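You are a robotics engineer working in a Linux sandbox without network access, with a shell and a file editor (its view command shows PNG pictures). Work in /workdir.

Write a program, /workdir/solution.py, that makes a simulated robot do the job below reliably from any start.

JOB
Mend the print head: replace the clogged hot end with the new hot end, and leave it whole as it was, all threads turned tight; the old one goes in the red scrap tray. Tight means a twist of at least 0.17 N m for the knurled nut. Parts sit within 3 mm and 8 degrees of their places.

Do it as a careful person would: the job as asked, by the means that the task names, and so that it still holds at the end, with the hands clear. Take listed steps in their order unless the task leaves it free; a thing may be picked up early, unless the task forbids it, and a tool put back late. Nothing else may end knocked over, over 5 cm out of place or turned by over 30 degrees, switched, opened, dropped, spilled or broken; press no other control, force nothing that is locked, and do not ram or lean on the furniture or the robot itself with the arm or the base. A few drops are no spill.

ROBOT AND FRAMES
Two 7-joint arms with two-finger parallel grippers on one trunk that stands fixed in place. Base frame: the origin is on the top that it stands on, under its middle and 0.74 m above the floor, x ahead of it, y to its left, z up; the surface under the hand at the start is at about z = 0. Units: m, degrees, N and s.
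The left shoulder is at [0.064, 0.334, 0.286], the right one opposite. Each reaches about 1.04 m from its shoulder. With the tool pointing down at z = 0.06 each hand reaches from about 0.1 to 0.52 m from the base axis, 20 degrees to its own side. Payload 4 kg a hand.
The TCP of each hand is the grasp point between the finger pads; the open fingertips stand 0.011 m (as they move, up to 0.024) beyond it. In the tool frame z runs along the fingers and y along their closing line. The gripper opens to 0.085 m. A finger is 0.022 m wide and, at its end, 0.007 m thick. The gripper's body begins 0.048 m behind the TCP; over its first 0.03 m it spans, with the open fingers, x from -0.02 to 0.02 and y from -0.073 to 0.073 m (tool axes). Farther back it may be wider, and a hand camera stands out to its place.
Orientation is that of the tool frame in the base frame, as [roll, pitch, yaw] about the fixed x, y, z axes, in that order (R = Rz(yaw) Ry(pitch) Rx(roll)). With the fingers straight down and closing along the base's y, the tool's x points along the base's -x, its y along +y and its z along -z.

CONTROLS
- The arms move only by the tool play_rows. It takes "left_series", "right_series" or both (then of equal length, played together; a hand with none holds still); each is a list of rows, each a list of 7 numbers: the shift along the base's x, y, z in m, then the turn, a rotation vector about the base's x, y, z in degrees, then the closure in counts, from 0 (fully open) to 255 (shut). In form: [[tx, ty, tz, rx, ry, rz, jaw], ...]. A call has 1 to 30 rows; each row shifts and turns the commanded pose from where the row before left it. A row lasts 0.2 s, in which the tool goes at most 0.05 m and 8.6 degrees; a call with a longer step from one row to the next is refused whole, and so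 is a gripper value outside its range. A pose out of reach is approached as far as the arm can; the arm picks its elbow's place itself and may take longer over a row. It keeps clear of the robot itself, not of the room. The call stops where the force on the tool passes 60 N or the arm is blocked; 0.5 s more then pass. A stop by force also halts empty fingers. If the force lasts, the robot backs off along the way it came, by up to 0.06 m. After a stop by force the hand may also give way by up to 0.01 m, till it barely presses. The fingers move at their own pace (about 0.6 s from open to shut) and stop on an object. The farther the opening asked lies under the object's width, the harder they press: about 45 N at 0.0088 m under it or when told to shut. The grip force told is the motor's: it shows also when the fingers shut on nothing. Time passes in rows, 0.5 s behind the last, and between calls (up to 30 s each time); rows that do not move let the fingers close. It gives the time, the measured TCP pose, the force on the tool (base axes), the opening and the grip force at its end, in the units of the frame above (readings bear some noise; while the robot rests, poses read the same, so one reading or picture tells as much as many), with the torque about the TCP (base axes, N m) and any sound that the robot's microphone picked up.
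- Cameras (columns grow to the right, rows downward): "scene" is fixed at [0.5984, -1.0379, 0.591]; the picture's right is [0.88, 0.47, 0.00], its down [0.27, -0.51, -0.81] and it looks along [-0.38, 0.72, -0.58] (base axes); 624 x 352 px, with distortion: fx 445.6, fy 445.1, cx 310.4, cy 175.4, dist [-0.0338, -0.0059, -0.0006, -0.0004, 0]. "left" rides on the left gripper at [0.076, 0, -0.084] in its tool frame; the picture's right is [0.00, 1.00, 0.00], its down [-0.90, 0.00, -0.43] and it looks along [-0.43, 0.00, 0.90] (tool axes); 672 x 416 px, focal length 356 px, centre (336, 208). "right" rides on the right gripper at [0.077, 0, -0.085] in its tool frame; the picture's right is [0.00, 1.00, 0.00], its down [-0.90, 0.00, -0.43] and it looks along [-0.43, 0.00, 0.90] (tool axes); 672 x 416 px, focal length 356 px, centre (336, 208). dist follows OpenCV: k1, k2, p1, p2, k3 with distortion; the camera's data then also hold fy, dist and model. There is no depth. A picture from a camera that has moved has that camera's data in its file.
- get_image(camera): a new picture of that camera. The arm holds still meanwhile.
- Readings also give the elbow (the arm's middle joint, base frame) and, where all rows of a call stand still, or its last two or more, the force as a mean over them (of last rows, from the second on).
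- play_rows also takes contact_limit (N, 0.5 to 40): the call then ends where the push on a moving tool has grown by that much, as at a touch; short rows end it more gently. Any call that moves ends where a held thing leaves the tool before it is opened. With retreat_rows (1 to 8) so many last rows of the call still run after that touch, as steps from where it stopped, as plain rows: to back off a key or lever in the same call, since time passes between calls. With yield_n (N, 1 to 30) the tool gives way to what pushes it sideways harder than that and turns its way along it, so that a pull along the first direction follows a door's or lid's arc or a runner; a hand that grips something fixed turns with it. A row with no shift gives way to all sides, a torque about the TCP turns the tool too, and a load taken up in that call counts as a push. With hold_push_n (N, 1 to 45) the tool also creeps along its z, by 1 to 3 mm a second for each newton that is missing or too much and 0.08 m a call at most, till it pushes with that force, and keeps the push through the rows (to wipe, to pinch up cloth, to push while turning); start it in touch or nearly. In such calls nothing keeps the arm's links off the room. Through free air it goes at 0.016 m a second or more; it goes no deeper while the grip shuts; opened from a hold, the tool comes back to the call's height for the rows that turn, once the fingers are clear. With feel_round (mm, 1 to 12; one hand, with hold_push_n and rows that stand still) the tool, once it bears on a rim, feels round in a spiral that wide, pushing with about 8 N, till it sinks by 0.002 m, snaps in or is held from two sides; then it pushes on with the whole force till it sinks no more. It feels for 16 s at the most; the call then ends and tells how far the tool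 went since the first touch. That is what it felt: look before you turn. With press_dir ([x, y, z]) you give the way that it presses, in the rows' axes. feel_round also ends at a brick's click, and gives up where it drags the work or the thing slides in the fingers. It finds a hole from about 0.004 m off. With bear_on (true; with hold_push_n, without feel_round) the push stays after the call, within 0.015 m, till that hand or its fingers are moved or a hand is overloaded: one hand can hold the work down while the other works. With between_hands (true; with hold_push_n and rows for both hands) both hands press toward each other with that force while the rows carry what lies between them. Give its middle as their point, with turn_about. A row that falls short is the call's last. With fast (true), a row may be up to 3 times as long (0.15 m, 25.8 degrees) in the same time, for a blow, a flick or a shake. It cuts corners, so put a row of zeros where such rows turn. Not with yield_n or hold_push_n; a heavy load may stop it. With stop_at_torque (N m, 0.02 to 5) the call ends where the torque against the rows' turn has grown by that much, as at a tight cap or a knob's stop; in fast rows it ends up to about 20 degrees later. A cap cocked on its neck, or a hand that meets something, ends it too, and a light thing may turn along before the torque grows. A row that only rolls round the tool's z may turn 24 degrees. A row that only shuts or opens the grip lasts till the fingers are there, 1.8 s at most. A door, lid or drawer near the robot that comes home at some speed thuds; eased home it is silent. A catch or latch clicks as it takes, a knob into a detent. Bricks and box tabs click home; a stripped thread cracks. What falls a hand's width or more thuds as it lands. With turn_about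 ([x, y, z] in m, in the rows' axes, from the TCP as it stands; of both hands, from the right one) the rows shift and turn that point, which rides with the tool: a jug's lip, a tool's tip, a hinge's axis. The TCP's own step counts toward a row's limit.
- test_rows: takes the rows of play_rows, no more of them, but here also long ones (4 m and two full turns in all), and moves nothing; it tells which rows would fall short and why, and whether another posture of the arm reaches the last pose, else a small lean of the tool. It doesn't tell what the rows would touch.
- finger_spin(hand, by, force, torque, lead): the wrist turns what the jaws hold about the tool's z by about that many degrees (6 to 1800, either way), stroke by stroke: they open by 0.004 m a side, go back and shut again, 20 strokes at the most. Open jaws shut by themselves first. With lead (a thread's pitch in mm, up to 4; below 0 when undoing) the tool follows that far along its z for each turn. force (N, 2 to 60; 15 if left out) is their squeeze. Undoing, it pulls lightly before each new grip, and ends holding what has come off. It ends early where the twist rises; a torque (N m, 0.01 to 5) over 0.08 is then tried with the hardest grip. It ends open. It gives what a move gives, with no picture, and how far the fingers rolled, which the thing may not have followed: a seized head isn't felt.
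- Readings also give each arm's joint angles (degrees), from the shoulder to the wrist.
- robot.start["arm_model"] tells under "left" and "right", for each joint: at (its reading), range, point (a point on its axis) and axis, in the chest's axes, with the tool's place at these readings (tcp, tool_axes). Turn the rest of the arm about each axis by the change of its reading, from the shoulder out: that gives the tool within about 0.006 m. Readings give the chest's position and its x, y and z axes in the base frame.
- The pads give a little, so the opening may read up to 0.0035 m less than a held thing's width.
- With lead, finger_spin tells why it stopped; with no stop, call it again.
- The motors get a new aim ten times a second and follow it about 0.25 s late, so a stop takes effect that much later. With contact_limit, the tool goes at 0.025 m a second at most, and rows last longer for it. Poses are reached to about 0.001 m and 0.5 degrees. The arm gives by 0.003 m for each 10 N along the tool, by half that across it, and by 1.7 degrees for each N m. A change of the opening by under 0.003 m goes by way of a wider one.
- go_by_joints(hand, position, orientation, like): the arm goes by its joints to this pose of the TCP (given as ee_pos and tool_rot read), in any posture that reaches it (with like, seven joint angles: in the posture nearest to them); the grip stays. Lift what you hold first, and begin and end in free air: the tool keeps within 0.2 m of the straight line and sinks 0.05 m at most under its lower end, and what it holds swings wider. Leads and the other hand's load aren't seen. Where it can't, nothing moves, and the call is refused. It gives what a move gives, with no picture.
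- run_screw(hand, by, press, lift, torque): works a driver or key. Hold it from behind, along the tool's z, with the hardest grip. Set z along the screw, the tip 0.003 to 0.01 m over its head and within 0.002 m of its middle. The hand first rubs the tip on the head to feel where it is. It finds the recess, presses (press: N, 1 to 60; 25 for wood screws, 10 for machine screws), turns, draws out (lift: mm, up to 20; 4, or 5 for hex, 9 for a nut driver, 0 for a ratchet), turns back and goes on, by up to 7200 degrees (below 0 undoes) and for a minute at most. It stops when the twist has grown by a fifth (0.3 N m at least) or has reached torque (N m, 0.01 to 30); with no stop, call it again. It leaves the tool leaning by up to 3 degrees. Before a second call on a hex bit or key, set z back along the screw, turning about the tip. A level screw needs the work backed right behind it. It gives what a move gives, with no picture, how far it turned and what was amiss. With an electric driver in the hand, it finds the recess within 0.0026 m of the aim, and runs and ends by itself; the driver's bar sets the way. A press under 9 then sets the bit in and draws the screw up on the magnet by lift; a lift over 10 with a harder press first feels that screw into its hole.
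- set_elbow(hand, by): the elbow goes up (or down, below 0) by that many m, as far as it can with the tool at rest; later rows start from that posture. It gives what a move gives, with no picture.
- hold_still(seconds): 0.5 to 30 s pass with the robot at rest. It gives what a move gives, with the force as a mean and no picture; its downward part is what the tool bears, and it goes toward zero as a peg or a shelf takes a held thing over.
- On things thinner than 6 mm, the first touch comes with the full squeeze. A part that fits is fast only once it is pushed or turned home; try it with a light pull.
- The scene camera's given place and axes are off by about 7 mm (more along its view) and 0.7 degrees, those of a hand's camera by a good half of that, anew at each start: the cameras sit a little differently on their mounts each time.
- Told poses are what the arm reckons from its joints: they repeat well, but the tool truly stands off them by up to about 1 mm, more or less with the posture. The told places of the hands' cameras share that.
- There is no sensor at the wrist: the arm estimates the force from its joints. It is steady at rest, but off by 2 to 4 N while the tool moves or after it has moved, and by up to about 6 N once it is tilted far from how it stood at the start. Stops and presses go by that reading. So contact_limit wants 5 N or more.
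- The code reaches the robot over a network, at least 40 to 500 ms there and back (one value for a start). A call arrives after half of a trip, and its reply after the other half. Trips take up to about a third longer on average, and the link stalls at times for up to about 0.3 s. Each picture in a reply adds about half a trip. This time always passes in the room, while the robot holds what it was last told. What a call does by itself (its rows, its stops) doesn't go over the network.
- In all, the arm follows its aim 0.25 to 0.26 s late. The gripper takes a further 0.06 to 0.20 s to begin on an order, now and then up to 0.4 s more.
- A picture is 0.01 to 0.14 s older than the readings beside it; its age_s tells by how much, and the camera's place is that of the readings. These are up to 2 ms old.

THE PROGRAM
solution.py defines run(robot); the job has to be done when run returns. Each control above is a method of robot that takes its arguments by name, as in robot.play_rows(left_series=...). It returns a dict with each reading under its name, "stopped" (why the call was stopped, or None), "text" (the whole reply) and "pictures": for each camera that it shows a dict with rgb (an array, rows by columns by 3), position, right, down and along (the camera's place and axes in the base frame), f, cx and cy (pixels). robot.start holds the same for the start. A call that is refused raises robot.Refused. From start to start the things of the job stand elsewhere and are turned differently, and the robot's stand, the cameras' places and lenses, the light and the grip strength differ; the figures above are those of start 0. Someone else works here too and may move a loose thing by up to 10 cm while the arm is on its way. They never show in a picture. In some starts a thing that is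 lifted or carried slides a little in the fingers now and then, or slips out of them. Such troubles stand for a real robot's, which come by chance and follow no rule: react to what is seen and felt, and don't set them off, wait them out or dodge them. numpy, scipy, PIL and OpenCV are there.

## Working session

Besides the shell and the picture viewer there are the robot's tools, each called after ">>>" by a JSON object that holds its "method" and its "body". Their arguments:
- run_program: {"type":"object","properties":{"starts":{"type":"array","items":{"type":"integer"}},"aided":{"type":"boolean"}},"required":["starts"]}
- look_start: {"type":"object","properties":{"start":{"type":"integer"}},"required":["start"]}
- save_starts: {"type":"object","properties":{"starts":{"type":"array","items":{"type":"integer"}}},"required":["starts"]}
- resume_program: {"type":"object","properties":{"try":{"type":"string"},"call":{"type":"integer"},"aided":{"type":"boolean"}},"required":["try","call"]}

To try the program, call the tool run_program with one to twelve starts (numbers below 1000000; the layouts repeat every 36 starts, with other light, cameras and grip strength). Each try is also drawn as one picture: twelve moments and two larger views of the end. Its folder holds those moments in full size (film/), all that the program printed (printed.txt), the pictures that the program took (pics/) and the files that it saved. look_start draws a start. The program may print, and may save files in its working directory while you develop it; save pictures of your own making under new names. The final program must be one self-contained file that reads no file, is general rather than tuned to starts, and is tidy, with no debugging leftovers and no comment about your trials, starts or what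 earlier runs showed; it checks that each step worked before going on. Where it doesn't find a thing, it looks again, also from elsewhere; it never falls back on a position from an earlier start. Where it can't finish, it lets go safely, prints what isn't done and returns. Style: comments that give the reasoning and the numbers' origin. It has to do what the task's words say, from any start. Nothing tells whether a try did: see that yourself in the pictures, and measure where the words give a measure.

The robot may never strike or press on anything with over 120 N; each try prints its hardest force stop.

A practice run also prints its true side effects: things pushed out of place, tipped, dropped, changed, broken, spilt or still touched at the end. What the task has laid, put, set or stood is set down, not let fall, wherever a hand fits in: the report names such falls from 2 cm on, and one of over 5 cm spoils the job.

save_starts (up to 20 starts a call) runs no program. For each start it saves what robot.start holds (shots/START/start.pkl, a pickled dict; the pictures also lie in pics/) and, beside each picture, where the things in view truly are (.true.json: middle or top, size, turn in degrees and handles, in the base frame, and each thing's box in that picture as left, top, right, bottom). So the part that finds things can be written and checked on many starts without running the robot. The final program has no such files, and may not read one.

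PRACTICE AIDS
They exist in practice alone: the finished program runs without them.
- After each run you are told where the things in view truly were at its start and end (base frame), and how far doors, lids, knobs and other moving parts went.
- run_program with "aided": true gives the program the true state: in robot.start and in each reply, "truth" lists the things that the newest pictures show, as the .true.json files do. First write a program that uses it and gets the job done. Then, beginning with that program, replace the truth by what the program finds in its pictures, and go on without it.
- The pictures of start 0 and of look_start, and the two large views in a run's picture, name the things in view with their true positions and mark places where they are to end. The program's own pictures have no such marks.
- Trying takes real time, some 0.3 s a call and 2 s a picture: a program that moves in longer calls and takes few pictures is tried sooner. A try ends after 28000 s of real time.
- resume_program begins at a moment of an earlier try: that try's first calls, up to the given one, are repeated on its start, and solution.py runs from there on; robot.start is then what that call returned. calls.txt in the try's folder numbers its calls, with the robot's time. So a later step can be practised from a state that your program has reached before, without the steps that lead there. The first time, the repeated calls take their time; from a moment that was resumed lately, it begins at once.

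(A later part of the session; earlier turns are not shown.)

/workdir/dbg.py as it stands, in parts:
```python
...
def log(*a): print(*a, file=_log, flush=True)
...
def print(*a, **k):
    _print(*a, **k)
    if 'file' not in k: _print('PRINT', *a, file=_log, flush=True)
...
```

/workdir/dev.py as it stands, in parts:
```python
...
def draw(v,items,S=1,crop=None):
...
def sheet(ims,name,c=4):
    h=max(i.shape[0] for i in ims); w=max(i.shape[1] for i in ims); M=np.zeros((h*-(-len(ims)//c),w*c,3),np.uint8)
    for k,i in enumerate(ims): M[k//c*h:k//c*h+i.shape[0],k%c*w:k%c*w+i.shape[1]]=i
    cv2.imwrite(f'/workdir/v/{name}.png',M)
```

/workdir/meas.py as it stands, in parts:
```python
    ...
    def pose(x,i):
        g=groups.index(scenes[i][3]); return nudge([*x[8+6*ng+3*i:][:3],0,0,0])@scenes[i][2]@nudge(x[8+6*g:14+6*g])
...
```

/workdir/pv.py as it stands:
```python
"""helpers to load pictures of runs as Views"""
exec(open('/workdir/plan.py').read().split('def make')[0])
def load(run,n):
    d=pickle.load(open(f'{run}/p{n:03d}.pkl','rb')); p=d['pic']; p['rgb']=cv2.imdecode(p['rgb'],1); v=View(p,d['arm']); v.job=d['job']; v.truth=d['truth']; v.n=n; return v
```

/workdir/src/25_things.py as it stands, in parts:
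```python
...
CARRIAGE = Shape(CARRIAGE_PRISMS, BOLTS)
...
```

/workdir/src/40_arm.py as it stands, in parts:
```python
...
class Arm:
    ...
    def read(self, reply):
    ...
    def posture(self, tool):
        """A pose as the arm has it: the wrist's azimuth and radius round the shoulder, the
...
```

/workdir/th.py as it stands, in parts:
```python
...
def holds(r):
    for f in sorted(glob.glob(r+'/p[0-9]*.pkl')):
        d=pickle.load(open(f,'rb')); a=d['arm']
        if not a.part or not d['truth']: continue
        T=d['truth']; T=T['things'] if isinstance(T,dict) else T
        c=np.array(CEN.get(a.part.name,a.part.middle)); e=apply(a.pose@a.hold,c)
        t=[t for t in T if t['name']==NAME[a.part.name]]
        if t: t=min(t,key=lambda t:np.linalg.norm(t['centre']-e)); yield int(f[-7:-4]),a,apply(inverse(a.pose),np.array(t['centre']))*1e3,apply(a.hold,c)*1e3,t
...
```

```bash
cd /workdir && cat > lg.sh <<'EOF'
# usage: lg.sh run pattern before after [max]
grep -v "^      tracked p[0-9]* like 0.[6-9]" /workdir/runs/$1/log.txt | sed 's/play_rows stopped: stopped//; s/(left hand)//; s/(right hand)//; s/; the commanded pose is now the measured one//; s/ T \[.*//; s/ cpu [0-9.]*$//; s/^ *//; s/row \([0-9]*\)\(, [0-9]*\)* (row/(row/' | grep -m${5:-1} -B$3 -A$4 -E "$2" | cut -c1-210
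EOF
chmod +x lg.sh; ./lg.sh 016_start38 "slipped" 4 12 2; echo ======; ./lg.sh 016_start39 "missed" 5 4
```

```text
PRINT Trying again: the new hot end did not go in.
grip new hot end left [-73.36   0.46   0.03  -0.     0.   -76.64] to [261.8, -278.6, 36.0] y-45.0 t0.0
check new hot end [194.2, -114.4, 0.0] y-59.7 t0.0 | seat [-163.8, 68.4, -36.0] y-14.8 t0.0
lift new hot end w 0.0221 [0.0, -0.0, 29.37] lean 0.0 roll -0.0
PRINT Trying again: the new hot end slipped out of the left hand.
#413 t1008 play_rows stopped in row 1 : the held thing left the tool [0.1946, -0.1164, 0.0561] w 0.0 F [0.1, 1.3, -0.9]
PRINT Trying again: the left arm was stopped: stopped in row 1 : the held thing left the tool.
examine p46 new hot end [ 0.193 -0.101  0.008] True [192.4, -101.4, 0.0] y-69.3 t0.0
grip new hot end left [-72.93   0.45   0.03   0.    -0.   -86.37] to [261.8, -278.6, 36.0] y-45.0 t0.0
check new hot end [192.8, -101.2, 0.0] y-69.3 t0.0 | seat [-174.1, 76.7, -36.0] y-24.4 t0.0
lift new hot end w 0.0221 [0.0, -0.0, 29.37] lean 0.0 roll -0.0
hold new hot end [0.8, -0.01, 28.12] lean 0.5 roll -0.0
place [261.8, -278.6, 36.0] y-45.0 t0.0 1
hold new hot end [1.72, -0.03, 27.06] lean 1.4 roll -0.0
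homed False [-1.1 -0.2  0.5]
#459 t1076 play_rows stopped in row 8 : touch [0.2623, -0.2787, 0.0656] w 0.0221 F [-1.5, -0.8, -0.5]
lower short 2.5 off [-0.2 -0.9] F [-1.5 -0.8 -0.5]
--
lift fan guard w 0.05 [-0.0, -0.0, 23.11] lean 0.0 roll -0.0
hold fan guard [-0.66, -0.03, 23.43] lean -0.3 roll -0.1
place [261.8, -278.6, 73.0] y-45.0 t0.0 1
#655 t1339 play_rows stopped in row 23 : the held thing left the tool [0.2616, -0.2789, 0.128] w 0.0 F [0.1, 0.6, -1.1]
PRINT Trying again: the fan guard slipped out of the left hand.
examine p74 fan guard [ 0.281 -0.301  0.005] True [262.8, -277.4, 65.3] y134.6 t135.4
PRINT Trying again: no hand can take the fan guard where it lies.
PRINT Trying again: no hand can take the fan guard where it lies.
PRINT Trying again: no hand can take the fan guard where it lies.
PRINT Trying again: no hand can take the fan guard where it lies.
PRINT Trying again: no hand can take the fan guard where it lies.
PRINT Given up: no hand can take the fan guard where it lies. Not done: fit the fan guard; screw on the first nut; screw on the second nut; tighten the first nut; tighten the second nut; look it all over.
STEP 13 withdraw call 667 t 1355
END call 669 t 1390
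======
lower short 0.0 off [-0.3 -0.5] F [0.9 0.5 1.7]
STEP 8 find_old call 186 t 698
STEP 9 scrap_old call 190 t 703
grip clogged hot end left [-71.66   0.64   0.07   0.     0.   -62.89] to [261.7, -144.5, 0.0] y0.0 t0.0
check clogged hot end [261.9, -278.5, 35.7] y-45.0 t0.0 | seat None
PRINT Trying again: the clogged hot end was missed by the fingers.
examine p25 clogged hot end [ 0.27  -0.293  0.008] True [268.7, -285.0, 52.5] y-103.8 t82.6
PRINT Trying again: no hand can take the clogged hot end where it lies.
PRINT Trying again: no hand can take the clogged hot end where it lies.
PRINT Trying again: no hand can take the clogged hot end where it lies.
```

```bash
cd /workdir && sed -n 194,206p runs/016_start39/calls.txt | cut -c1-260; grep -h "lift clogged" runs/016*/log.txt | awk '{print $6}' | tr '\n' ' '; echo; ./lg.sh 016_start44 "slipped" 3 32 1 | grep -v test_rows;  ./lg.sh 016_start44 "test_rows" 0 0 3; echo ====; ./lg.sh 016_start44 "new hot end slipped" 5 2
```

```text
194 708.5 s get_image
195 709.2 s test_rows
196 711.0 s play_rows
197 712.3 s hold_still
198 713.3 s play_rows
199 714.7 s hold_still
200 715.7 s play_rows
201 717.0 s hold_still
202 718.1 s play_rows
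203 719.4 s hold_still
204 723.4 s play_rows
205 724.9 s hold_still
206 725.9 s play_rows
0.0224 0.0221 0.0221 0.0221 0.0221 0.0221 0.0221 0.022 0.022 0.022 0.022 0.022 0.022 0.022 0.0221 0.0221 
check clogged hot end [262.6, -278.6, 36.3] y-44.8 t0.0 | seat None
lift clogged hot end w 0.0221 [0.0, -0.0, 29.37] lean 0.0 roll -0.0
#214 t743 play_rows stopped in row 11 : the held thing left the tool [0.2622, -0.2786, 0.0978] w 0.0 F [-0.3, 1.6, 0.9]
PRINT Trying again: the clogged hot end slipped out of the left hand.
PRINT Trying again: the left hand cannot get to [ 0.281 -0.284  0.108].
PRINT Trying again: the left hand cannot get to [ 0.243 -0.22   0.34 ].
PRINT Trying again: the left hand cannot get to [ 0.278 -0.276  0.108].
PRINT Trying again: the left hand cannot get to [ 0.243 -0.22   0.34 ].
examine p28 clogged hot end [ 0.265 -0.291  0.008] True [264.0, -274.1, 41.7] y-49.4 t9.9
grip clogged hot end right [ 7.97  0.27  0.07  4.36  9.94 33.13] to [367.1, -515.6, 4.0] y-169.1 t0.0
check clogged hot end [263.7, -273.4, 41.7] y-47.0 t9.9 | seat None
lift clogged hot end w 0.0221 [2.58, -0.0, 30.4] lean 10.0 roll -0.0
#268 t837 play_rows stopped in row 3 : touch [0.2698, -0.2789, 0.074] w 0.0221 F [2.6, -3.1, 0.7]
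PRINT Trying again: the clogged hot end is caught.
grip clogged hot end right [ 7.41  0.27  0.07  4.41 10.24 35.82] to [367.1, -515.6, 4.0] y-169.1 t0.0
check clogged hot end [264.1, -274.1, 43.9] y-45.5 t10.4 | seat None
lift clogged hot end w 0.0221 [2.58, -0.0, 30.4] lean 10.0 roll -0.0
hold clogged hot end [-4.7, 0.09, 38.15] lean 18.6 roll 0.0
place [366.1, -500.1, 4.0] y-4.1 t0.0 120
hold clogged hot end [-3.72, 0.16, 36.97] lean 19.0 roll 0.1
tray [362.0, -507.7, 0.0] y10.9 t0.0
#301 t889 play_rows stopped in row 10 : touch [0.3674, -0.4835, 0.0363] w 0.0221 F [0.6, -0.9, 2.1]
lower short -1.8 off [-0.1 -0.5] F [ 0.6 -0.9  2.1]
check clogged hot end [366.6, -496.6, 4.0] y-4.1 t0.0 | seat None
tray [362.1, -507.8, 0.0] y10.7 t0.0
STEP 10 fit new hot end call 307 t 896
grip new hot end left [-77.87   0.67   0.03  -0.    -0.    87.62] to [371.4, -246.8, 0.0] y180.0 t0.0
check new hot end [211.3, -327.1, -0.0] y-80.5 t0.0 | seat [-2.1, -70.8, -36.3] y-35.5 t0.0
lift new hot end w 0.0221 [10.0, -0.0, 29.37] lean -0.0 roll -0.0
hold new hot end [9.87, -0.05, 28.99] lean 0.3 roll -0.0
place [375.1, -222.3, 0.0] y-60.0 t0.0 792
#336 t942 play_rows stopped in row 11 : the held thing left the tool [0.2435, -0.3044, 0.1352] w 0.0 F [1.2, 0.6, 0.0]
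PRINT Trying again: the new hot end slipped out of the left hand.
examine p38 new hot end [ 0.118 -0.267  0.011] True [116.4, -267.5, -0.0] y31.5 t0.0
PRINT Trying again: no hand can take the new hot end where it lies.
PRINT Trying again: no hand can take the new hot end where it lies.
====
check new hot end [211.3, -327.1, -0.0] y-80.5 t0.0 | seat [-2.1, -70.8, -36.3] y-35.5 t0.0
lift new hot end w 0.0221 [10.0, -0.0, 29.37] lean -0.0 roll -0.0
hold new hot end [9.87, -0.05, 28.99] lean 0.3 roll -0.0
place [375.1, -222.3, 0.0] y-60.0 t0.0 792
#336 t942 play_rows stopped in row 11 : the held thing left the tool [0.2435, -0.3044, 0.1352] w 0.0 F [1.2, 0.6, 0.0]
PRINT Trying again: the new hot end slipped out of the left hand.
examine p38 new hot end [ 0.118 -0.267  0.011] True [116.4, -267.5, -0.0] y31.5 t0.0
PRINT Trying again: no hand can take the new hot end where it lies.
```

```bash
cd /workdir && sed -n 214,232p runs/016_start44/calls.txt | tr '\n' ';'; echo; sed -n 206,216p runs/016_start39/calls.txt | tr '\n' ';'; echo; ./lg.sh 016_start50 "no place" 7 3; echo ===;  ./lg.sh 016_start68 "not where" 8 2; echo ===; ./lg.sh 016_start52 "not where" 3 2; echo ===; ./lg.sh 016_start62 "tray has" 5 4;  echo ===; ./lg.sh 016_start66 "STEP 14" 0 22
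```

```text
214 743.3 s play_rows;215 743.7 s test_rows;216 747.3 s play_rows;217 748.5 s hold_still;218 748.9 s get_image;219 749.7 s test_rows;220 753.4 s play_rows;221 753.7 s test_rows;222 757.3 s play_rows;223 757.6 s test_rows;224 759.5 s play_rows;225 760.8 s hold_still;226 761.1 s get_image;227 762.0 s test_rows;228 765.0 s play_rows;229 766.4 s hold_still;230 766.7 s get_image;231 767.2 s test_rows;232 772.6 s play_rows;
206 725.9 s play_rows;207 727.3 s hold_still;208 728.3 s play_rows;209 729.6 s hold_still;210 730.6 s play_rows;211 731.9 s hold_still;212 733.7 s play_rows;213 735.3 s play_rows;214 737.9 s play_rows;215 738.2 s test_rows;216 741.6 s play_rows;
hold first nut [1.78, -0.0, 25.12] lean 5.5 roll 0.0
#884 t1556 play_rows stopped in row 6 : touch [0.1016, -0.1884, 0.0275] w 0.0224 F [0.6, 2.5, -0.9]
lower short 2.3 off [ 0.4 -0.2] F [ 0.6  2.5 -0.9]
grip first nut left [-85.44   0.52   0.03  -0.    -0.    85.44] to [233.8, -278.1, 81.9] y-45.0 t0.0
check first nut [99.2, -188.5, 0.0] y90.0 t0.0 | seat [-158.6, -31.8, -81.9] y135.0 t0.0
lift first nut w 0.022 [0.0, -0.0, 26.73] lean 0.0 roll -0.0
hold first nut [2.36, -0.03, 23.86] lean 6.7 roll 0.0
PRINT Trying again: there is no place for the first nut as it is held.
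hold first nut [2.29, -0.04, 23.84] lean 6.3 roll 0.0
PRINT Trying again: there is no place for the first nut as it is held.
hold first nut [2.25, -0.05, 23.88] lean 6.2 roll 0.0
===
hold fan guard [-0.69, -0.03, 23.52] lean -0.2 roll 0.0
homed False [ 0.3  0.4 -0.2]
#425 t1041 play_rows stopped in row 9 : touch [0.2624, -0.2794, 0.0965] w 0.0499 F [-4.6, 0.4, 3.3]
lower short 0.0 off [ 0.7 -0.3] F [-4.6  0.4  3.3]
check fan guard [261.7, -279.1, 72.9] y-44.9 t0.0 | seat [0.6, 0.0, -0.0] y0.1 t0.0
STEP 14 screw_on first nut call 431 t 1047
grip first nut left [-70.36   0.49   0.03  -0.     0.   -79.64] to [233.0, -278.7, 81.9] y-45.0 t0.0
tracked p48 like 0.00 (ov 0.00 sup 0.00) moved [0. 0. 0.] 0.0 deg
PRINT Trying again: the first nut is not where it was.
examine p51 first nut [ 0.32  -0.172  0.007] True [317.9, -171.4, 0.0] y173.1 t0.0
grip first nut left [-62.79   0.56   0.03   0.     0.   -64.1 ] to [233.0, -278.7, 81.9] y-45.0 t0.0
===
STEP 10 fit new hot end call 222 t 728
grip new hot end left [-74.45   0.63   0.03  -9.99  -0.43  92.45] to [277.0, -154.5, 0.0] y120.0 t0.0
tracked p26 like 0.45 (ov 0.37 sup 0.52) moved [-0.5 -0.5 -0. ] 0.8 deg
PRINT Trying again: the new hot end is not where it was.
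examine p29 new hot end [ 0.177 -0.298  0.011] True [176.8, -298.7, -0.0] y-70.5 t0.0
grip new hot end left [-74.42   0.63   0.03  -9.98  -0.69  93.94] to [277.0, -154.5, 0.0] y120.0 t0.0
===
place [489.9, -472.7, 4.0] y-121.7 t0.0 120
hold clogged hot end [2.45, -0.03, 29.61] lean 10.5 roll -0.1
tracked p27 like 0.55 (ov 0.74 sup 0.36) moved [-13.8   5.7  -0. ] 1.3 deg
tray [476.2, -483.7, 0.0] y148.5 t0.0
tray [476.2, -483.7, 0.0] y148.5 t0.0
PRINT Trying again: the tray has moved.
hold clogged hot end [1.97, -0.03, 30.21] lean 9.9 roll -0.1
place [472.1, -490.4, 4.0] y148.5 t0.0 120
hold clogged hot end [2.31, -0.03, 29.74] lean 10.1 roll -0.1
tray [476.6, -482.8, -0.0] y148.7 t0.0
===
STEP 14 screw_on first nut call 711 t 1271
grip first nut left [-78.6    0.47   0.03  -0.    -0.    18.6 ] to [233.4, -278.6, 82.1] y-45.0 t0.0
check first nut [152.6, -134.6, -0.0] y-60.0 t0.0 | seat [-159.0, 44.7, -82.1] y-15.0 t0.0
lift first nut w 0.0232 [0.0, -0.0, 26.73] lean 0.0 roll 0.0
hold first nut [-1.03, -0.01, 26.39] lean 0.2 roll 0.0
place [233.4, -278.6, 82.1] y-45.0 t0.0 1
hold first nut [-1.24, -0.06, 26.65] lean -0.2 roll 0.0
place [153.4, -134.7, 0.0] y-60.0 t0.0 3700
hold first nut [-1.44, -0.07, 26.86] lean -0.3 roll 0.0
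#746 t1312 play_rows stopped in row 6 : touch [0.1537, -0.1358, 0.0267] w 0.0232 F [-0.3, -1.6, 1.9]
lower short -0.2 off [-0.5  0.2] F [-0.3 -1.6  1.9]
PRINT Trying again: the first nut did not go in.
grip first nut left [-78.67   0.47   0.03  -0.    -0.    18.67] to [233.4, -278.6, 82.1] y-45.0 t0.0
check first nut [153.6, -134.9, -0.0] y-60.0 t0.0 | seat [-158.0, 45.2, -82.1] y-15.0 t0.0
lift first nut w 0.0232 [0.0, -0.0, 26.73] lean 0.0 roll 0.0
hold first nut [-0.83, -0.07, 26.33] lean -0.8 roll 0.0
place [233.4, -278.6, 82.1] y-45.0 t0.0 1
hold first nut [-0.75, -0.06, 26.51] lean -1.3 roll 0.0
homed False [-0.4  0.5 -0.3]
#780 t1348 play_rows stopped in row 7 : touch [0.2335, -0.2805, 0.12] w 0.0223 F [-0.4, 0.2, 2.1]
lower short 6.4 off [ 0.1 -1.7] F [-0.4  0.2  2.1]
hold first nut [-0.87, -0.06, 26.34] lean -1.7 roll 0.0
homed False [0.9 0.1 0. ]
```

```bash
cd /workdir && cat > sh.py <<'EOF'
"""sh.py size cols run:n[:part index][:f] ... draws the part as believed at the NEXT picture (or now with :0)"""
exec(open('pv.py').read())
ims=[]
for a in sys.argv[3:]:
    w=a.split(':'); r='runs/'+w[0].replace('_','_start'); v=load(r,int(w[1])); arm=v.arm
    if len(w)>2 and w[2].isdigit(): p=v.job.room.parts[int(w[2])]; T=p.pose if p.pose is not None else p.last_seen
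    elif arm.part: p=arm.part; T=arm.pose@arm.hold
    else: p=SimpleNamespace(shape=CARRIAGE); T=v.job.room.head
    S=int(sys.argv[1]); im=cv2.resize(bgr(v),None,fx=S/416,fy=S/416,interpolation=cv2.INTER_AREA) if 'f' in w else draw(v,[(p.shape,T)],crop=S); cv2.putText(im,a,(3,12),0,.4,(255,0,255)); ims.append(im)
sheet(ims,'m1',int(sys.argv[2]))
EOF
ls runs/016_start50/p*.pkl | tail -1; cat > t5.py <<'EOF'
exec(open('th.py').read())
for r in ('50','66','36'):
  for n,a,tr,be,t in holds('runs/016_start'+r):
    if 'nut' in a.part.name and n>20 and n<(118 if r=='50' else 999): print(r,n,tr,be,t.get('tilt'),a.opening,end=' | ')
  print()
EOF
python3 t5.py; python3 sh.py 260 5 016_50:110 016_50:112 016_52:26:6 016_39:22:5 016_39:24:5
```

```text
runs/016_start50/p105.pkl
50 93 [-0.2  0.8 20.5] [ 0.  -0.  19.7] 1 0.022 | 50 94 [-0.8 -0.2 20.2] [ 0.8 -0.  18.8] 5 0.022 | 50 96 [-0.   0.  20.4] [ 0.  -0.  19.7] 0 0.0224 | 50 97 [-0.3  0.8 19.5] [ 0.7 -0.  18.7] 6 0.0224 | 50 99 [-1.1 -0.1 19.1] [ 0.  -0.  19.7] 0 0.022 | 50 100 [-1.1 -0.1 19.2] [ 1.5 -0.  16.9] 0 0.022 | 50 101 [-1.1 -0.1 19.2] [ 1.5 -0.  16.9] 0 0.022 | 50 102 [-1.1 -0.1 19.2] [ 1.5 -0.1 16.9] 0 0.022 | 50 103 [-0.1 -0.1 19.2] [ 1.5 -0.1 17. ] 0 0.022 | 50 104 [-1.1 -0.1 19.2] [ 1.4 -0.1 17. ] 0 0.022 | 50 105 [-1.1 -0.1 19.2] [ 1.4 -0.1 17. ] 0 0.022 | 
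66 82 [-1.   0.4 19.2] [ 0.  -0.  19.7] 1 0.0232 | 66 83 [-0.8  0.1 19.1] [-1.1 -0.  19.4] 1 0.0232 | 66 84 [-1.1 -0.3 20. ] [-1.2 -0.1 19.7] 1 0.0232 | 66 86 [ 0.1 -0.5 18.9] [ 0.  -0.  19.7] 2 0.0232 | 66 87 [ 0.5 -0.  18.6] [-0.7 -0.1 19.3] 1 0.0223 | 66 88 [-0.1 -0.4 18.7] [-0.6 -0.1 19.5] 0 0.0223 | 66 91 [-1.3 -0.5 20. ] [ 0.  -0.  19.7] 0 0.0241 | 66 92 [-0.5  0.3 20.7] [-1.   0.  20.3] 0 0.0241 | 
36 49 [-1.2  0.3 19.2] [ 0.  -0.  19.7] 1 0.0235 | 36 50 [-1.4  0.5 19.4] [-1.2 -0.1 19.8] 1 0.0235 | 36 51 [-1.1  0.8 20.1] [-1.4 -0.1 20.2] 1 0.0235 | 36 53 [-0.9  0.7 19.7] [ 0.  -0.  19.7] 2 0.0235 | 36 54 [-0.8  0.  19.5] [-0.8 -0.  20.2] 1 0.0235 | 36 57 [ 0.6  0.4 20. ] [ 0.  -0.  19.7] 1 0.0241 | 36 58 [ 1.3  0.1 20.8] [-0.4  0.  21.2] 1 0.0241 | Traceback (most recent call last):
  File "/workdir/sh.py", line 5, in <module>
    w=a.split(':'); r='runs/'+w[0].replace('_','_start'); v=load(r,int(w[1])); arm=v.arm
                                                            ~~~~^^^^^^^^^^^^^
  File "<string>", line 4, in load
FileNotFoundError: [Errno 2] No such file or directory: 'runs/016_start50/p110.pkl'
```

View /workdir/v/m1.png

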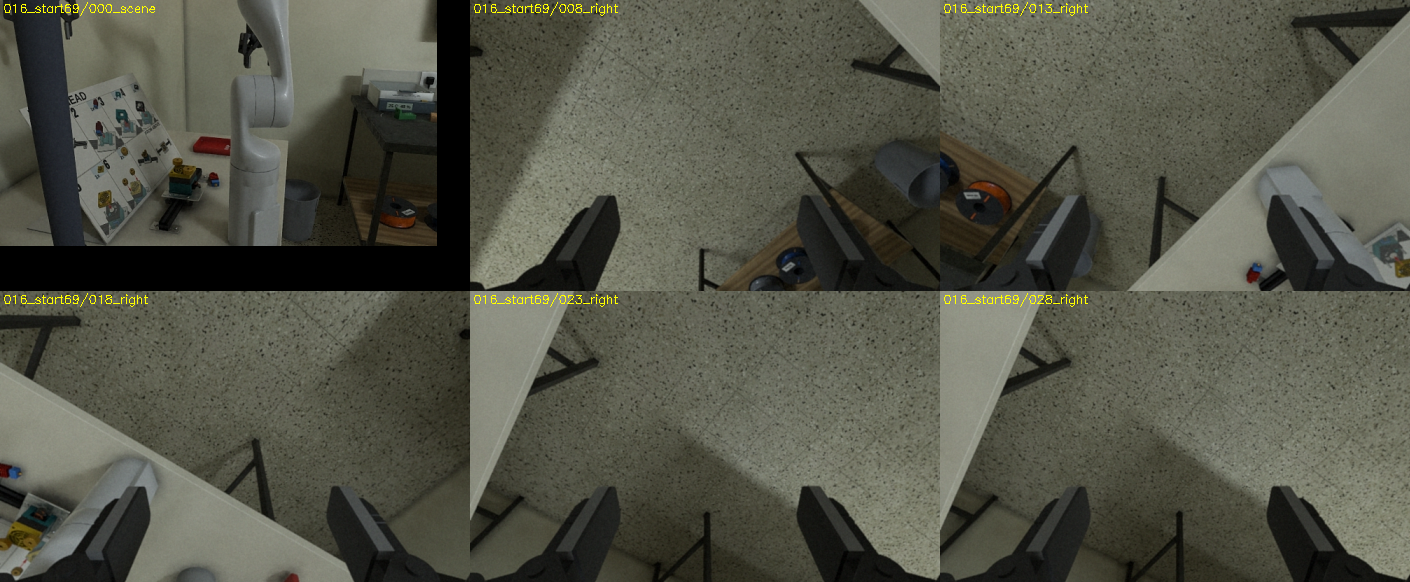

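```bash
cd /workdir && python3 sh.py 300 3 016_50:99 016_66:82 016_66:91 016_52:26:6 016_39:22:5 016_39:24:5 && echo ok
```

```text
ok
```

View /workdir/v/m1.png

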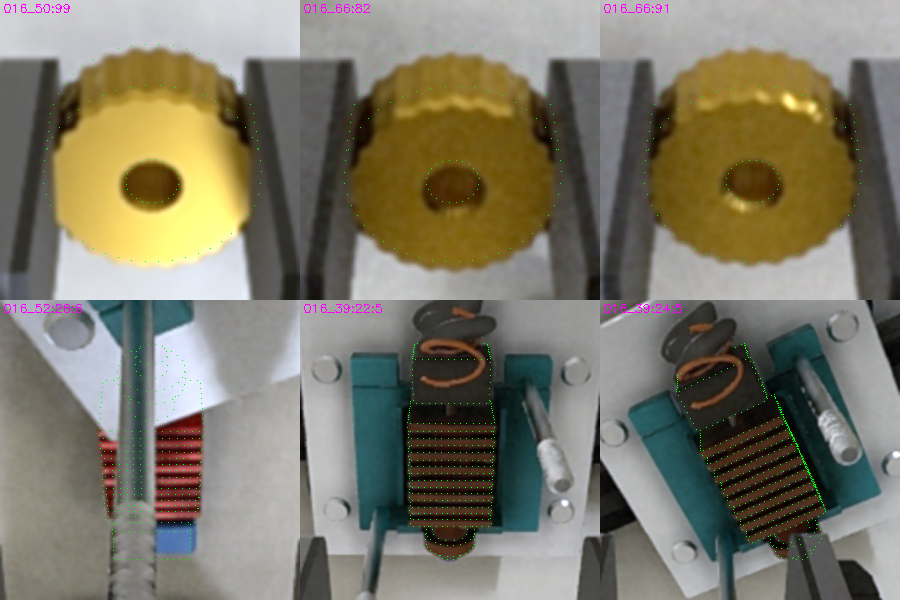

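```bash
cd /workdir && cat > ins.py <<'EOF'
import sys,glob,re
for f in sorted(glob.glob(f'runs/{sys.argv[1]}*/log.txt')):
    out=[]; h=None
    for l in open(f):
        w=l.split()
        if w[0]=='STEP' and w[2] in('fit','screw_on','tighten'): name=''.join(x[0] for x in w[3:w.index('call')]); out.append('|'+name); k=0
        if w[0]=='homed': h=re.sub(r'\s+',',',l[l.index('[')+1:l.index(']')].strip()); h=h+('T' if w[1]=='True' else '')
        if w[0]=='lower' and h:
            k+=1
            if k<4 and (len(sys.argv)<3 or abs(float(w[2]))>1.5): out.append('%s>%s(%s)'%(h,w[2],re.sub(r'\s+',',',l[l.index('[')+1:l.index(']')].strip())))
            h=None
        if 'finger_spin' in l and out: out.append(w[5].split('.')[0]+('T' if 'rose to' in l else 'X' if 'stopped' in l else ''))
    if out: print(f.split('start')[1][:-8],' '.join(out))
EOF
python3 ins.py 016; cat > t5.py <<'EOF'
exec(open('pv.py').read())
np.set_printoptions(suppress=True,precision=2,linewidth=200)
for n in (22,23,24,25,26): v=load('runs/016_start44',n); print(n,v.arm.name,v.arm.posture(v.tool),v.tool[:3,3])
j=pickle.load(open('runs/016_start44/job10.pkl','rb')); print([j.arms[0].posture(r) for r in j.arms[0].refused])
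EOF
python3 t5.py
```

```text
36 |nhe 0.3,-1.,0.7>1.5(0.3,0.2) |c -0.1,0.6,-0.>0.2(0.,-0.2) |f 0.4,0.3,1.>0.2(0.4,-0.6) |fg 0.5,-0.4,-0.4>0.2(0.4,-0.2) |fn 1.1,0.1,1.1>-0.4(-0.1,0.6) 930 900 361T |sn 0.4,-0.,0.7>-1.0(0.8,0.2) 830 900 438T |fn 11T 1T |sn 55T 7T
38 |nhe -0.8,-0.3,0.5>3.4(-0.3,-0.8) -0.4,-1.2,-0.7>3.0(-1.4,-0.4) -0.8,-0.8,0.5>2.8(-1.,-0.5) |c 0.9,-0.3,0.8>0.4(0.3,-0.4) |f 1.1,-0.2,0.2>0.5(0.7,-0.5) |fg
44 |nhe
50 |nhe -0.4,-0.2,0.6>2.2(-0.,-0.8) -0.7,-0.7,0.5>2.6(-0.8,-0.4) -0.8,-0.9,-0.8>2.8(-1.3,-0.8) |c -0.4,0.1,-1.1>0.7(-0.3,-0.6) |f -0.3,0.3,-0.2>0.4(-0.4,-0.5) |fg -0.2,-0.1,-0.1>0.6(0.2,-0.6) |fn
52 |nhe
62 |nhe -0.6,-0.1,0.6>1.5(-0.2,-0.8) |c 1.,-0.5,0.2>-0.1(0.4,-0.3) |f 0.6,0.2,-1.1>0.2(0.5,-0.2) |fg 0.2,0.5,-0.7>0.2(0.4,-0.5) |fn -0.2,0.5,-0.6>-1.1(-0.4,0.4) 930 697 |sn 0.5,-0.7,0.6>-0.6(0.2,0.5) 830 900 438T |fn 528T 2T |sn 55T 2T
66 |nhe 0.6,-0.7,1.2>2.2(-0.7,-0.3) -1.,-1.,0.9>3.0(-0.5,-1.2) 0.4,-0.2,4.3>3.2(-1.9,-0.1) |c 0.1,0.4,0.9>0.5(0.1,-0.4) |f -0.7,0.6,-1.2>0.4(-0.5,-0.6) |fg 0.3,0.5,0.3>0.6(0.2,-0.4) |fn -0.4,0.5,-0.3>6.4(0.1,-1.7) 0.9,0.1,0.>-1.5(-0.6,0.6) 930 900 361T |sn 0.4,0.7,-0.3>-0.1(-0.2,-0.) 920 900 322T |fn 11T 1T |sn 29T 2T
68 |nhe 0.3,-0.6,0.3>1.8(-0.1,-0.7) |c 0.6,-0.5,-0.1>0.2(0.8,-0.2) |f 0.5,-0.1,-0.4>0.1(0.4,-0.) |fg 0.3,0.4,-0.2>0.0(0.7,-0.3) |fn -0.3,0.,-0.6>-0.1(-0.1,-0.3) 980 910 284T |sn -0.5,0.3,0.4>-0.7(0.6,0.5) 830 900 438T |fn 21T 1T |sn 55T 1T
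22 left [-71.58   0.64   0.11   0.     0.   -63.02] [ 0.26 -0.28  0.11]
23 left [ -71.6     0.58    0.34    0.      0.   -135.1 ] [ 0.24 -0.22  0.34]
24 left [ -71.81    0.58    0.34    0.28    0.14 -134.79] [ 0.24 -0.22  0.34]
25 left [-70.1    0.64   0.11  -0.5    0.   -90.3 ] [ 0.28 -0.28  0.11]
26 left [-71.56   0.58   0.34  -0.14   0.28 135.06] [ 0.24 -0.22  0.34]
[array([-70.22,   0.65,   0.11,  -0.  ,   0.  , -60.  ]), array([ -71.64,    0.58,    0.34,    0.  ,    0.  , -135.  ]), array([-70.23,   0.64,   0.11,  -0.  ,  -0.  ,  60.  ]), array([-71.64,   0.58,   0.34,   0.  ,  -0.  , 135.  ])]
```

```bash
cd /workdir && wc -l src/*.py && cat src/10_geom.py src/20_models.py src/25_things.py
```

```text
   95 src/10_geom.py
   95 src/20_models.py
   87 src/25_things.py
  297 src/30_vision.py
   75 src/35_survey.py
  166 src/40_arm.py
  211 src/45_room.py
   94 src/50_mover.py
  154 src/55_finder.py
  189 src/60_handler.py
  268 src/70_job.py
 1731 total
import itertools
from types import SimpleNamespace

import cv2
import numpy as np
from scipy import ndimage
from scipy.spatial import ConvexHull
from scipy.spatial.transform import Rotation

MM = 0.001
UP = np.array([0.0, 0.0, 1.0])


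class Trouble(Exception):
    """A step did not work; the caller may try it again."""


# ---------------------------------------------------------------------------
# Poses: 4x4 matrices, metres and degrees
# ---------------------------------------------------------------------------

def shift(x=0.0, y=0.0, z=0.0):
    pose = np.eye(4)
    pose[:3, 3] = x, y, z
    return pose


def turn(x=0.0, y=0.0, z=0.0):
    """The turn by a rotation vector in degrees."""
    pose = np.eye(4)
    pose[:3, :3] = cv2.Rodrigues(np.radians([x, y, z]))[0]
    return pose


def nudge(six):
    """A small motion: three shifts in mm, then a rotation vector in degrees."""
    pose = turn(*six[3:])
    pose[:3, 3] = np.asarray(six[:3]) * MM
    return pose


def inverse(pose):
    return np.linalg.inv(pose)


def apply(pose, points):
    """Points moved by a pose, or by each of a stack of poses."""
    if pose.ndim > 2:
        return points @ pose[..., :3, :3].swapaxes(-1, -2) + pose[..., None, :3, 3]
    return points @ pose[:3, :3].T + pose[:3, 3]


def raised(pose, by):
    return shift(z=by) @ pose


def at_height(pose, z):
    return raised(pose, z - pose[2, 3])


def turn_between(a, b):
    """Rotation vector (base axes, degrees) that takes pose a's axes to b's."""
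    return Rotation.from_matrix(b[:3, :3] @ a[:3, :3].T).as_rotvec(degrees=True)


def wrap(degrees, period=360.0):
    return (degrees + period / 2) % period - period / 2


def bearing(vector):
    return np.degrees(np.arctan2(vector[1], vector[0]))


def tilt(pose):
    """Angle of a pose's z axis from straight up."""
    return np.degrees(np.arccos(np.clip(pose[2, 2], -1, 1)))


def apart(a, b):
    """Level distance between poses."""
    return np.linalg.norm(a[..., :2, 3] - b[..., :2, 3], axis=-1)


def angle_between(a, b):
    return np.degrees(np.arccos(np.clip(((a * b)[..., :3, :3].sum(axis=(-1, -2)) - 1) / 2, -1, 1)))


def unit(vectors):
    return vectors / (np.linalg.norm(vectors, axis=-1, keepdims=True) + 1e-12)


def best_first(entries):
    return sorted(entries, key=lambda entry: -entry[0])


# ---------------------------------------------------------------------------
# Shapes. Sizes are in mm, measured in the hand cameras' pictures.
# ---------------------------------------------------------------------------

def rectangle(x0, x1, y0, y1):
    return np.array([[x0, y0], [x1, y0], [x1, y1], [x0, y1]], float)


def circle(radius, x=0.0, y=0.0, corners=24):
    angles = np.arange(corners) * 2 * np.pi / corners
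    return np.c_[x + radius * np.cos(angles), y + radius * np.sin(angles)]


def edge_samples(a, b, face_a, face_b, smooth=False):
    """Rows of (point, direction, the two faces' normals, smooth), 1.5 mm apart."""
    count = int(np.clip(np.linalg.norm(b - a) / (1.5 * MM), 1, 36))
    points = a + np.outer((np.arange(count) + 0.5) / count, b - a)
    return np.c_[points, np.tile([*unit(b - a), *face_a, *face_b, smooth], (count, 1))]


class Prism:
    """An anticlockwise outline drawn out from low to high along an axis.

    The outline is in (x, y) for the axis z and in (x, z) for the axis y. A prism
    that is not sharp hides what is behind it but offers no edges to fit.
    """

    def __init__(self, colour, outline, low, high, axis='z', sharp=True):
        order = [0, 1, 2] if axis == 'z' else [0, 2, 1]
        count = len(outline)
        ends = [np.c_[outline, np.full(count, h)][:, order] * MM for h in (low, high)]
        step = np.roll(outline, -1, axis=0) - outline
        walls = unit(np.c_[step[:, 1], -step[:, 0], np.zeros(count)][:, order])
        cap = UP[order]
        self.colour = colour
        self.corners = np.vstack(ends)
        self.planes = np.unique(ConvexHull(self.corners).equations.round(7), axis=0)
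        self.edges = []
        for i in range(count if sharp else 0):
            j = (i + 1) % count
            self.edges += [
                edge_samples(ends[0][i], ends[0][j], walls[i], -cap),
                edge_samples(ends[1][i], ends[1][j], walls[i], cap),
                edge_samples(ends[0][j], ends[1][j], walls[i], walls[j], walls[i] @ walls[j] > 0.8)]

    def hides(self, eye, points):
        """Whether the sight lines to the points pass through it, 0.2 mm deep or more."""
        normals = self.planes[:, :3]
        height = points @ normals.T + self.planes[:, 3] + 0.2 * MM
        climb = (eye - points) @ normals.T
        cut = -height / np.where(np.abs(climb) < 1e-12, 1e-12, climb)
        enters = np.where(climb < 0, cut, 0).max(axis=1)
        leaves = np.where(climb >= 0, cut, 1).min(axis=1)
        return enters < leaves


def mark(outline, z, facing=1):
    """Edges of a hole, ring or label on a level face."""
    points = np.c_[outline, np.full(len(outline), z)] * MM
    return [edge_samples(a, b, facing * UP, facing * UP)
            for a, b in zip(points, np.roll(points, -1, axis=0))]


class Shape:
    """A rigid thing made of prisms, with marks on its faces."""

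    def __init__(self, prisms, marks=()):
        self.prisms = prisms
        self.edges = np.vstack([e for p in prisms for e in p.edges] + [e for m in marks for e in m])
        self.corners = np.vstack([p.corners for p in prisms])
        self.splits = np.cumsum([len(p.corners) for p in prisms])[:-1]
        self.lows = np.array([p.corners.min(axis=0) for p in prisms])
        self.highs = np.array([p.corners.max(axis=0) for p in prisms])
        self.low, self.high = self.lows.min(axis=0), self.highs.max(axis=0)

    def far_to_near(self, eye):
        """The prisms' order for painting: upward if they are a stack, else by distance."""
        middles = (self.lows + self.highs) / 2
        if np.ptp(middles[:, 2]) > 5 * MM:
            return np.argsort(-np.abs(middles[:, 2] - eye[2]))
        return np.argsort(-np.linalg.norm(middles - eye, axis=1))

    def hides(self, eye, points):
        return np.any([p.hides(eye, points) for p in self.prisms], axis=0)

    def visible_edges(self, eye):
        """Points and directions of the edges seen from the eye, all in its own frame."""
        sight = eye - self.edges[:, :3]
        front_a = (sight * self.edges[:, 6:9]).sum(axis=1) > 0
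        front_b = (sight * self.edges[:, 9:12]).sum(axis=1) > 0
        edges = self.edges[np.where(self.edges[:, 12] > 0, front_a != front_b, front_a | front_b)]
        edges = edges[~self.hides(eye, edges[:, :3])]
        return edges[:, :3], edges[:, 3:6]


ANY, PALE, DARK, YELLOW, TEAL, BLUE, RED, BROWN = range(1, 9)


def square(half):
    return rectangle(-half, half, -half, half)


def hot_end_shape(fin_colour, block_colour, nozzle):
    """Origin under the middle of the eight fins; the nozzle points along -y."""
    fins = [Prism(fin_colour, rectangle(-10.85, 10.85, y - 1.05, y + 1.05), 0, 16)
            for y in range(-14, 15, 4)]
    return Shape(fins + [
        Prism(fin_colour, circle(5, 0, 8, 12), -15, 15, 'y', sharp=False),
        Prism(fin_colour, circle(5, 0, 8, 12), 15, 21.8, 'y'),
        Prism(fin_colour, circle(7, 0, 8), 21.8, 25.4, 'y'),
        Prism(BLUE, circle(3.3, 0, 8, 12), 25.4, 29.3, 'y'),
        Prism(block_colour, rectangle(-9.4, 9.4, -31.3, -19.9), 1, 15),
        nozzle])


STUDS = [(-20, -20), (20, 20)]
CORNER_HOLES = [circle(3, x, y, 12) for x in (-20, 20) for y in (-20, 20)]

NEW_HOT_END = hot_end_shape(RED, BLUE, Prism(ANY, circle(3.5, 0, 8, 6), -38, -31.3, 'y', sharp=False))
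OLD_HOT_END = hot_end_shape(BROWN, DARK, Prism(DARK, circle(7.5, 0, 8, 8), -45, -31.3, 'y', sharp=False))
NUT = Shape([Prism(YELLOW, circle(12.1), 4.8, 13.3), Prism(YELLOW, circle(5.5), 0, 4.8),
             Prism(None, circle(5.5), 13.3, 14, sharp=False)],
            [mark(circle(2.95), 14), mark(circle(2.95), 0, -1)])
GUARD = Shape([Prism(YELLOW, square(25), 0, 9)],
              [mark(outline, 9) for outline in CORNER_HOLES + [circle(22.1, corners=60)]])
FAN = Shape([Prism(DARK, square(24.9), 0, 15), Prism(PALE, circle(10), 14.9, 15, sharp=False)],
            [mark(circle(10.1, corners=40), 15)]
            + [mark(outline, z, facing) for z, facing in ((15, 1), (0, -1))
               for outline in CORNER_HOLES + [circle(23.1, corners=60)]])
# The clamp is a bridge: two cheeks and two cross pieces with a window between them.
CLAMP = Shape([Prism(None, np.array([[-25.9, 0], [-15.5, 0], [-15.5, 16.5], [15.5, 16.5], [15.5, 0],
                                     [25.9, 0], [25.9, 22], [-25.9, 22]]), -25.9, 25.9, 'y')]
              + [Prism(TEAL, rectangle(x, x + 10.4, -25.9, 25.9), 0, 22, sharp=False) for x in (-25.9, 15.5)]
              + [Prism(TEAL, rectangle(-15.5, 15.5, y, y + 14.9), 16.5, 22, sharp=False) for y in (-25.9, 11)],
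              [mark(rectangle(-15.4, 15.4, -11, 11), 22), mark(rectangle(-15.4, 15.4, -11, 11), 16.5, -1)]
              + [mark(circle(3.2, *stud, 12), z, facing) for stud in STUDS for z, facing in ((22, 1), (0, -1))])
TRAY = Shape([Prism(RED, rectangle(-49, 49, -64, 64), 0, 22)])

# Heights of the parts' undersides in the assembled head, and of the studs' tips.
HOT_END_Z, CLAMP_Z, FAN_Z, GUARD_Z, NUT_Z, STUD_TIP_Z = 36, 36, 58, 73, 82, 92

# The head's frame lies on the table under its middle, x along the rail. Only what
# looks the same after half a turn is modelled; the old hot end tells the way round.
CARRIAGE_PRISMS = ([Prism(DARK, rectangle(x, x + 88, -9.8, 9.8), 3, 23) for x in (-130, 42)]
                   + [Prism(ANY, rectangle(-42, 42, -50, 50), 26, 30, sharp=False),
                      Prism(TEAL, square(26), 30, CLAMP_Z)])
BOLTS = [mark(circle(3.6, x, y, 12), 33.7) for x in (-33.8, 33.8) for y in (-22, 22)]
CARRIAGE = Shape(CARRIAGE_PRISMS, BOLTS)
HEAD = Shape(CARRIAGE_PRISMS
             + [Prism(TEAL, square(26), CLAMP_Z, FAN_Z, sharp=False),
                Prism(DARK, square(25), FAN_Z, GUARD_Z, sharp=False),
                Prism(YELLOW, square(25), GUARD_Z, NUT_Z)]
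             + [Prism(YELLOW, circle(12.1, *stud), NUT_Z + 4.8, NUT_Z + 13.3) for stud in STUDS],
             BOLTS + [mark(outline, NUT_Z) for outline in CORNER_HOLES + [circle(22.1, corners=60)]]
             + [mark(circle(2.95, *stud, 12), NUT_Z + 14) for stud in STUDS])
STUD_SHAPE = Shape([Prism(ANY, circle(2.5, *stud, 8), CLAMP_Z, STUD_TIP_Z) for stud in STUDS])

# The leaflet is an A3 sheet that leans back; its frame is the middle of its foot.
SHEET = Shape([Prism(ANY, rectangle(-210, 210, 0, 297), -4, 0)])
SHEET_LEAN = turn(x=62)


def tip_reach(opening):
    """How far the fingertips stand beyond the TCP: they swing on links of 57 mm."""
    return np.sqrt(0.05715 ** 2 - (opening / 2 - 0.0052) ** 2) - 0.0325


def finger_prisms(outline, inner, outer, sharp=True):
    return [Prism(ANY, outline, inner, outer, 'y', sharp), Prism(ANY, outline, -outer, -inner, 'y', sharp)]


def finger_shape(opening):
    """The two pads in the tool's frame, exactly, and roughly the links behind them."""
    tip, gap = tip_reach(opening) / MM, opening / 2 / MM
    pad = np.array([[-10.9, -37.4], [10.9, -37.4], [10.9, -4.2], [9.7, -1.2],
                    [6.7, 0], [-6.7, 0], [-9.7, -1.2], [-10.9, -4.2]]) + [0, tip]
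    return Shape(finger_prisms(pad, gap, gap + 6.7)
                 + finger_prisms(rectangle(-8, 8, tip - 40, tip - 9), gap + 7, gap + 14, False)
                 + finger_prisms(rectangle(-14, 14, tip - 70, tip - 43), gap + 1, gap + 26, False)
                 + finger_prisms(rectangle(-14, 14, tip - 70, tip - 46), gap + 26, gap + 60, False))
```

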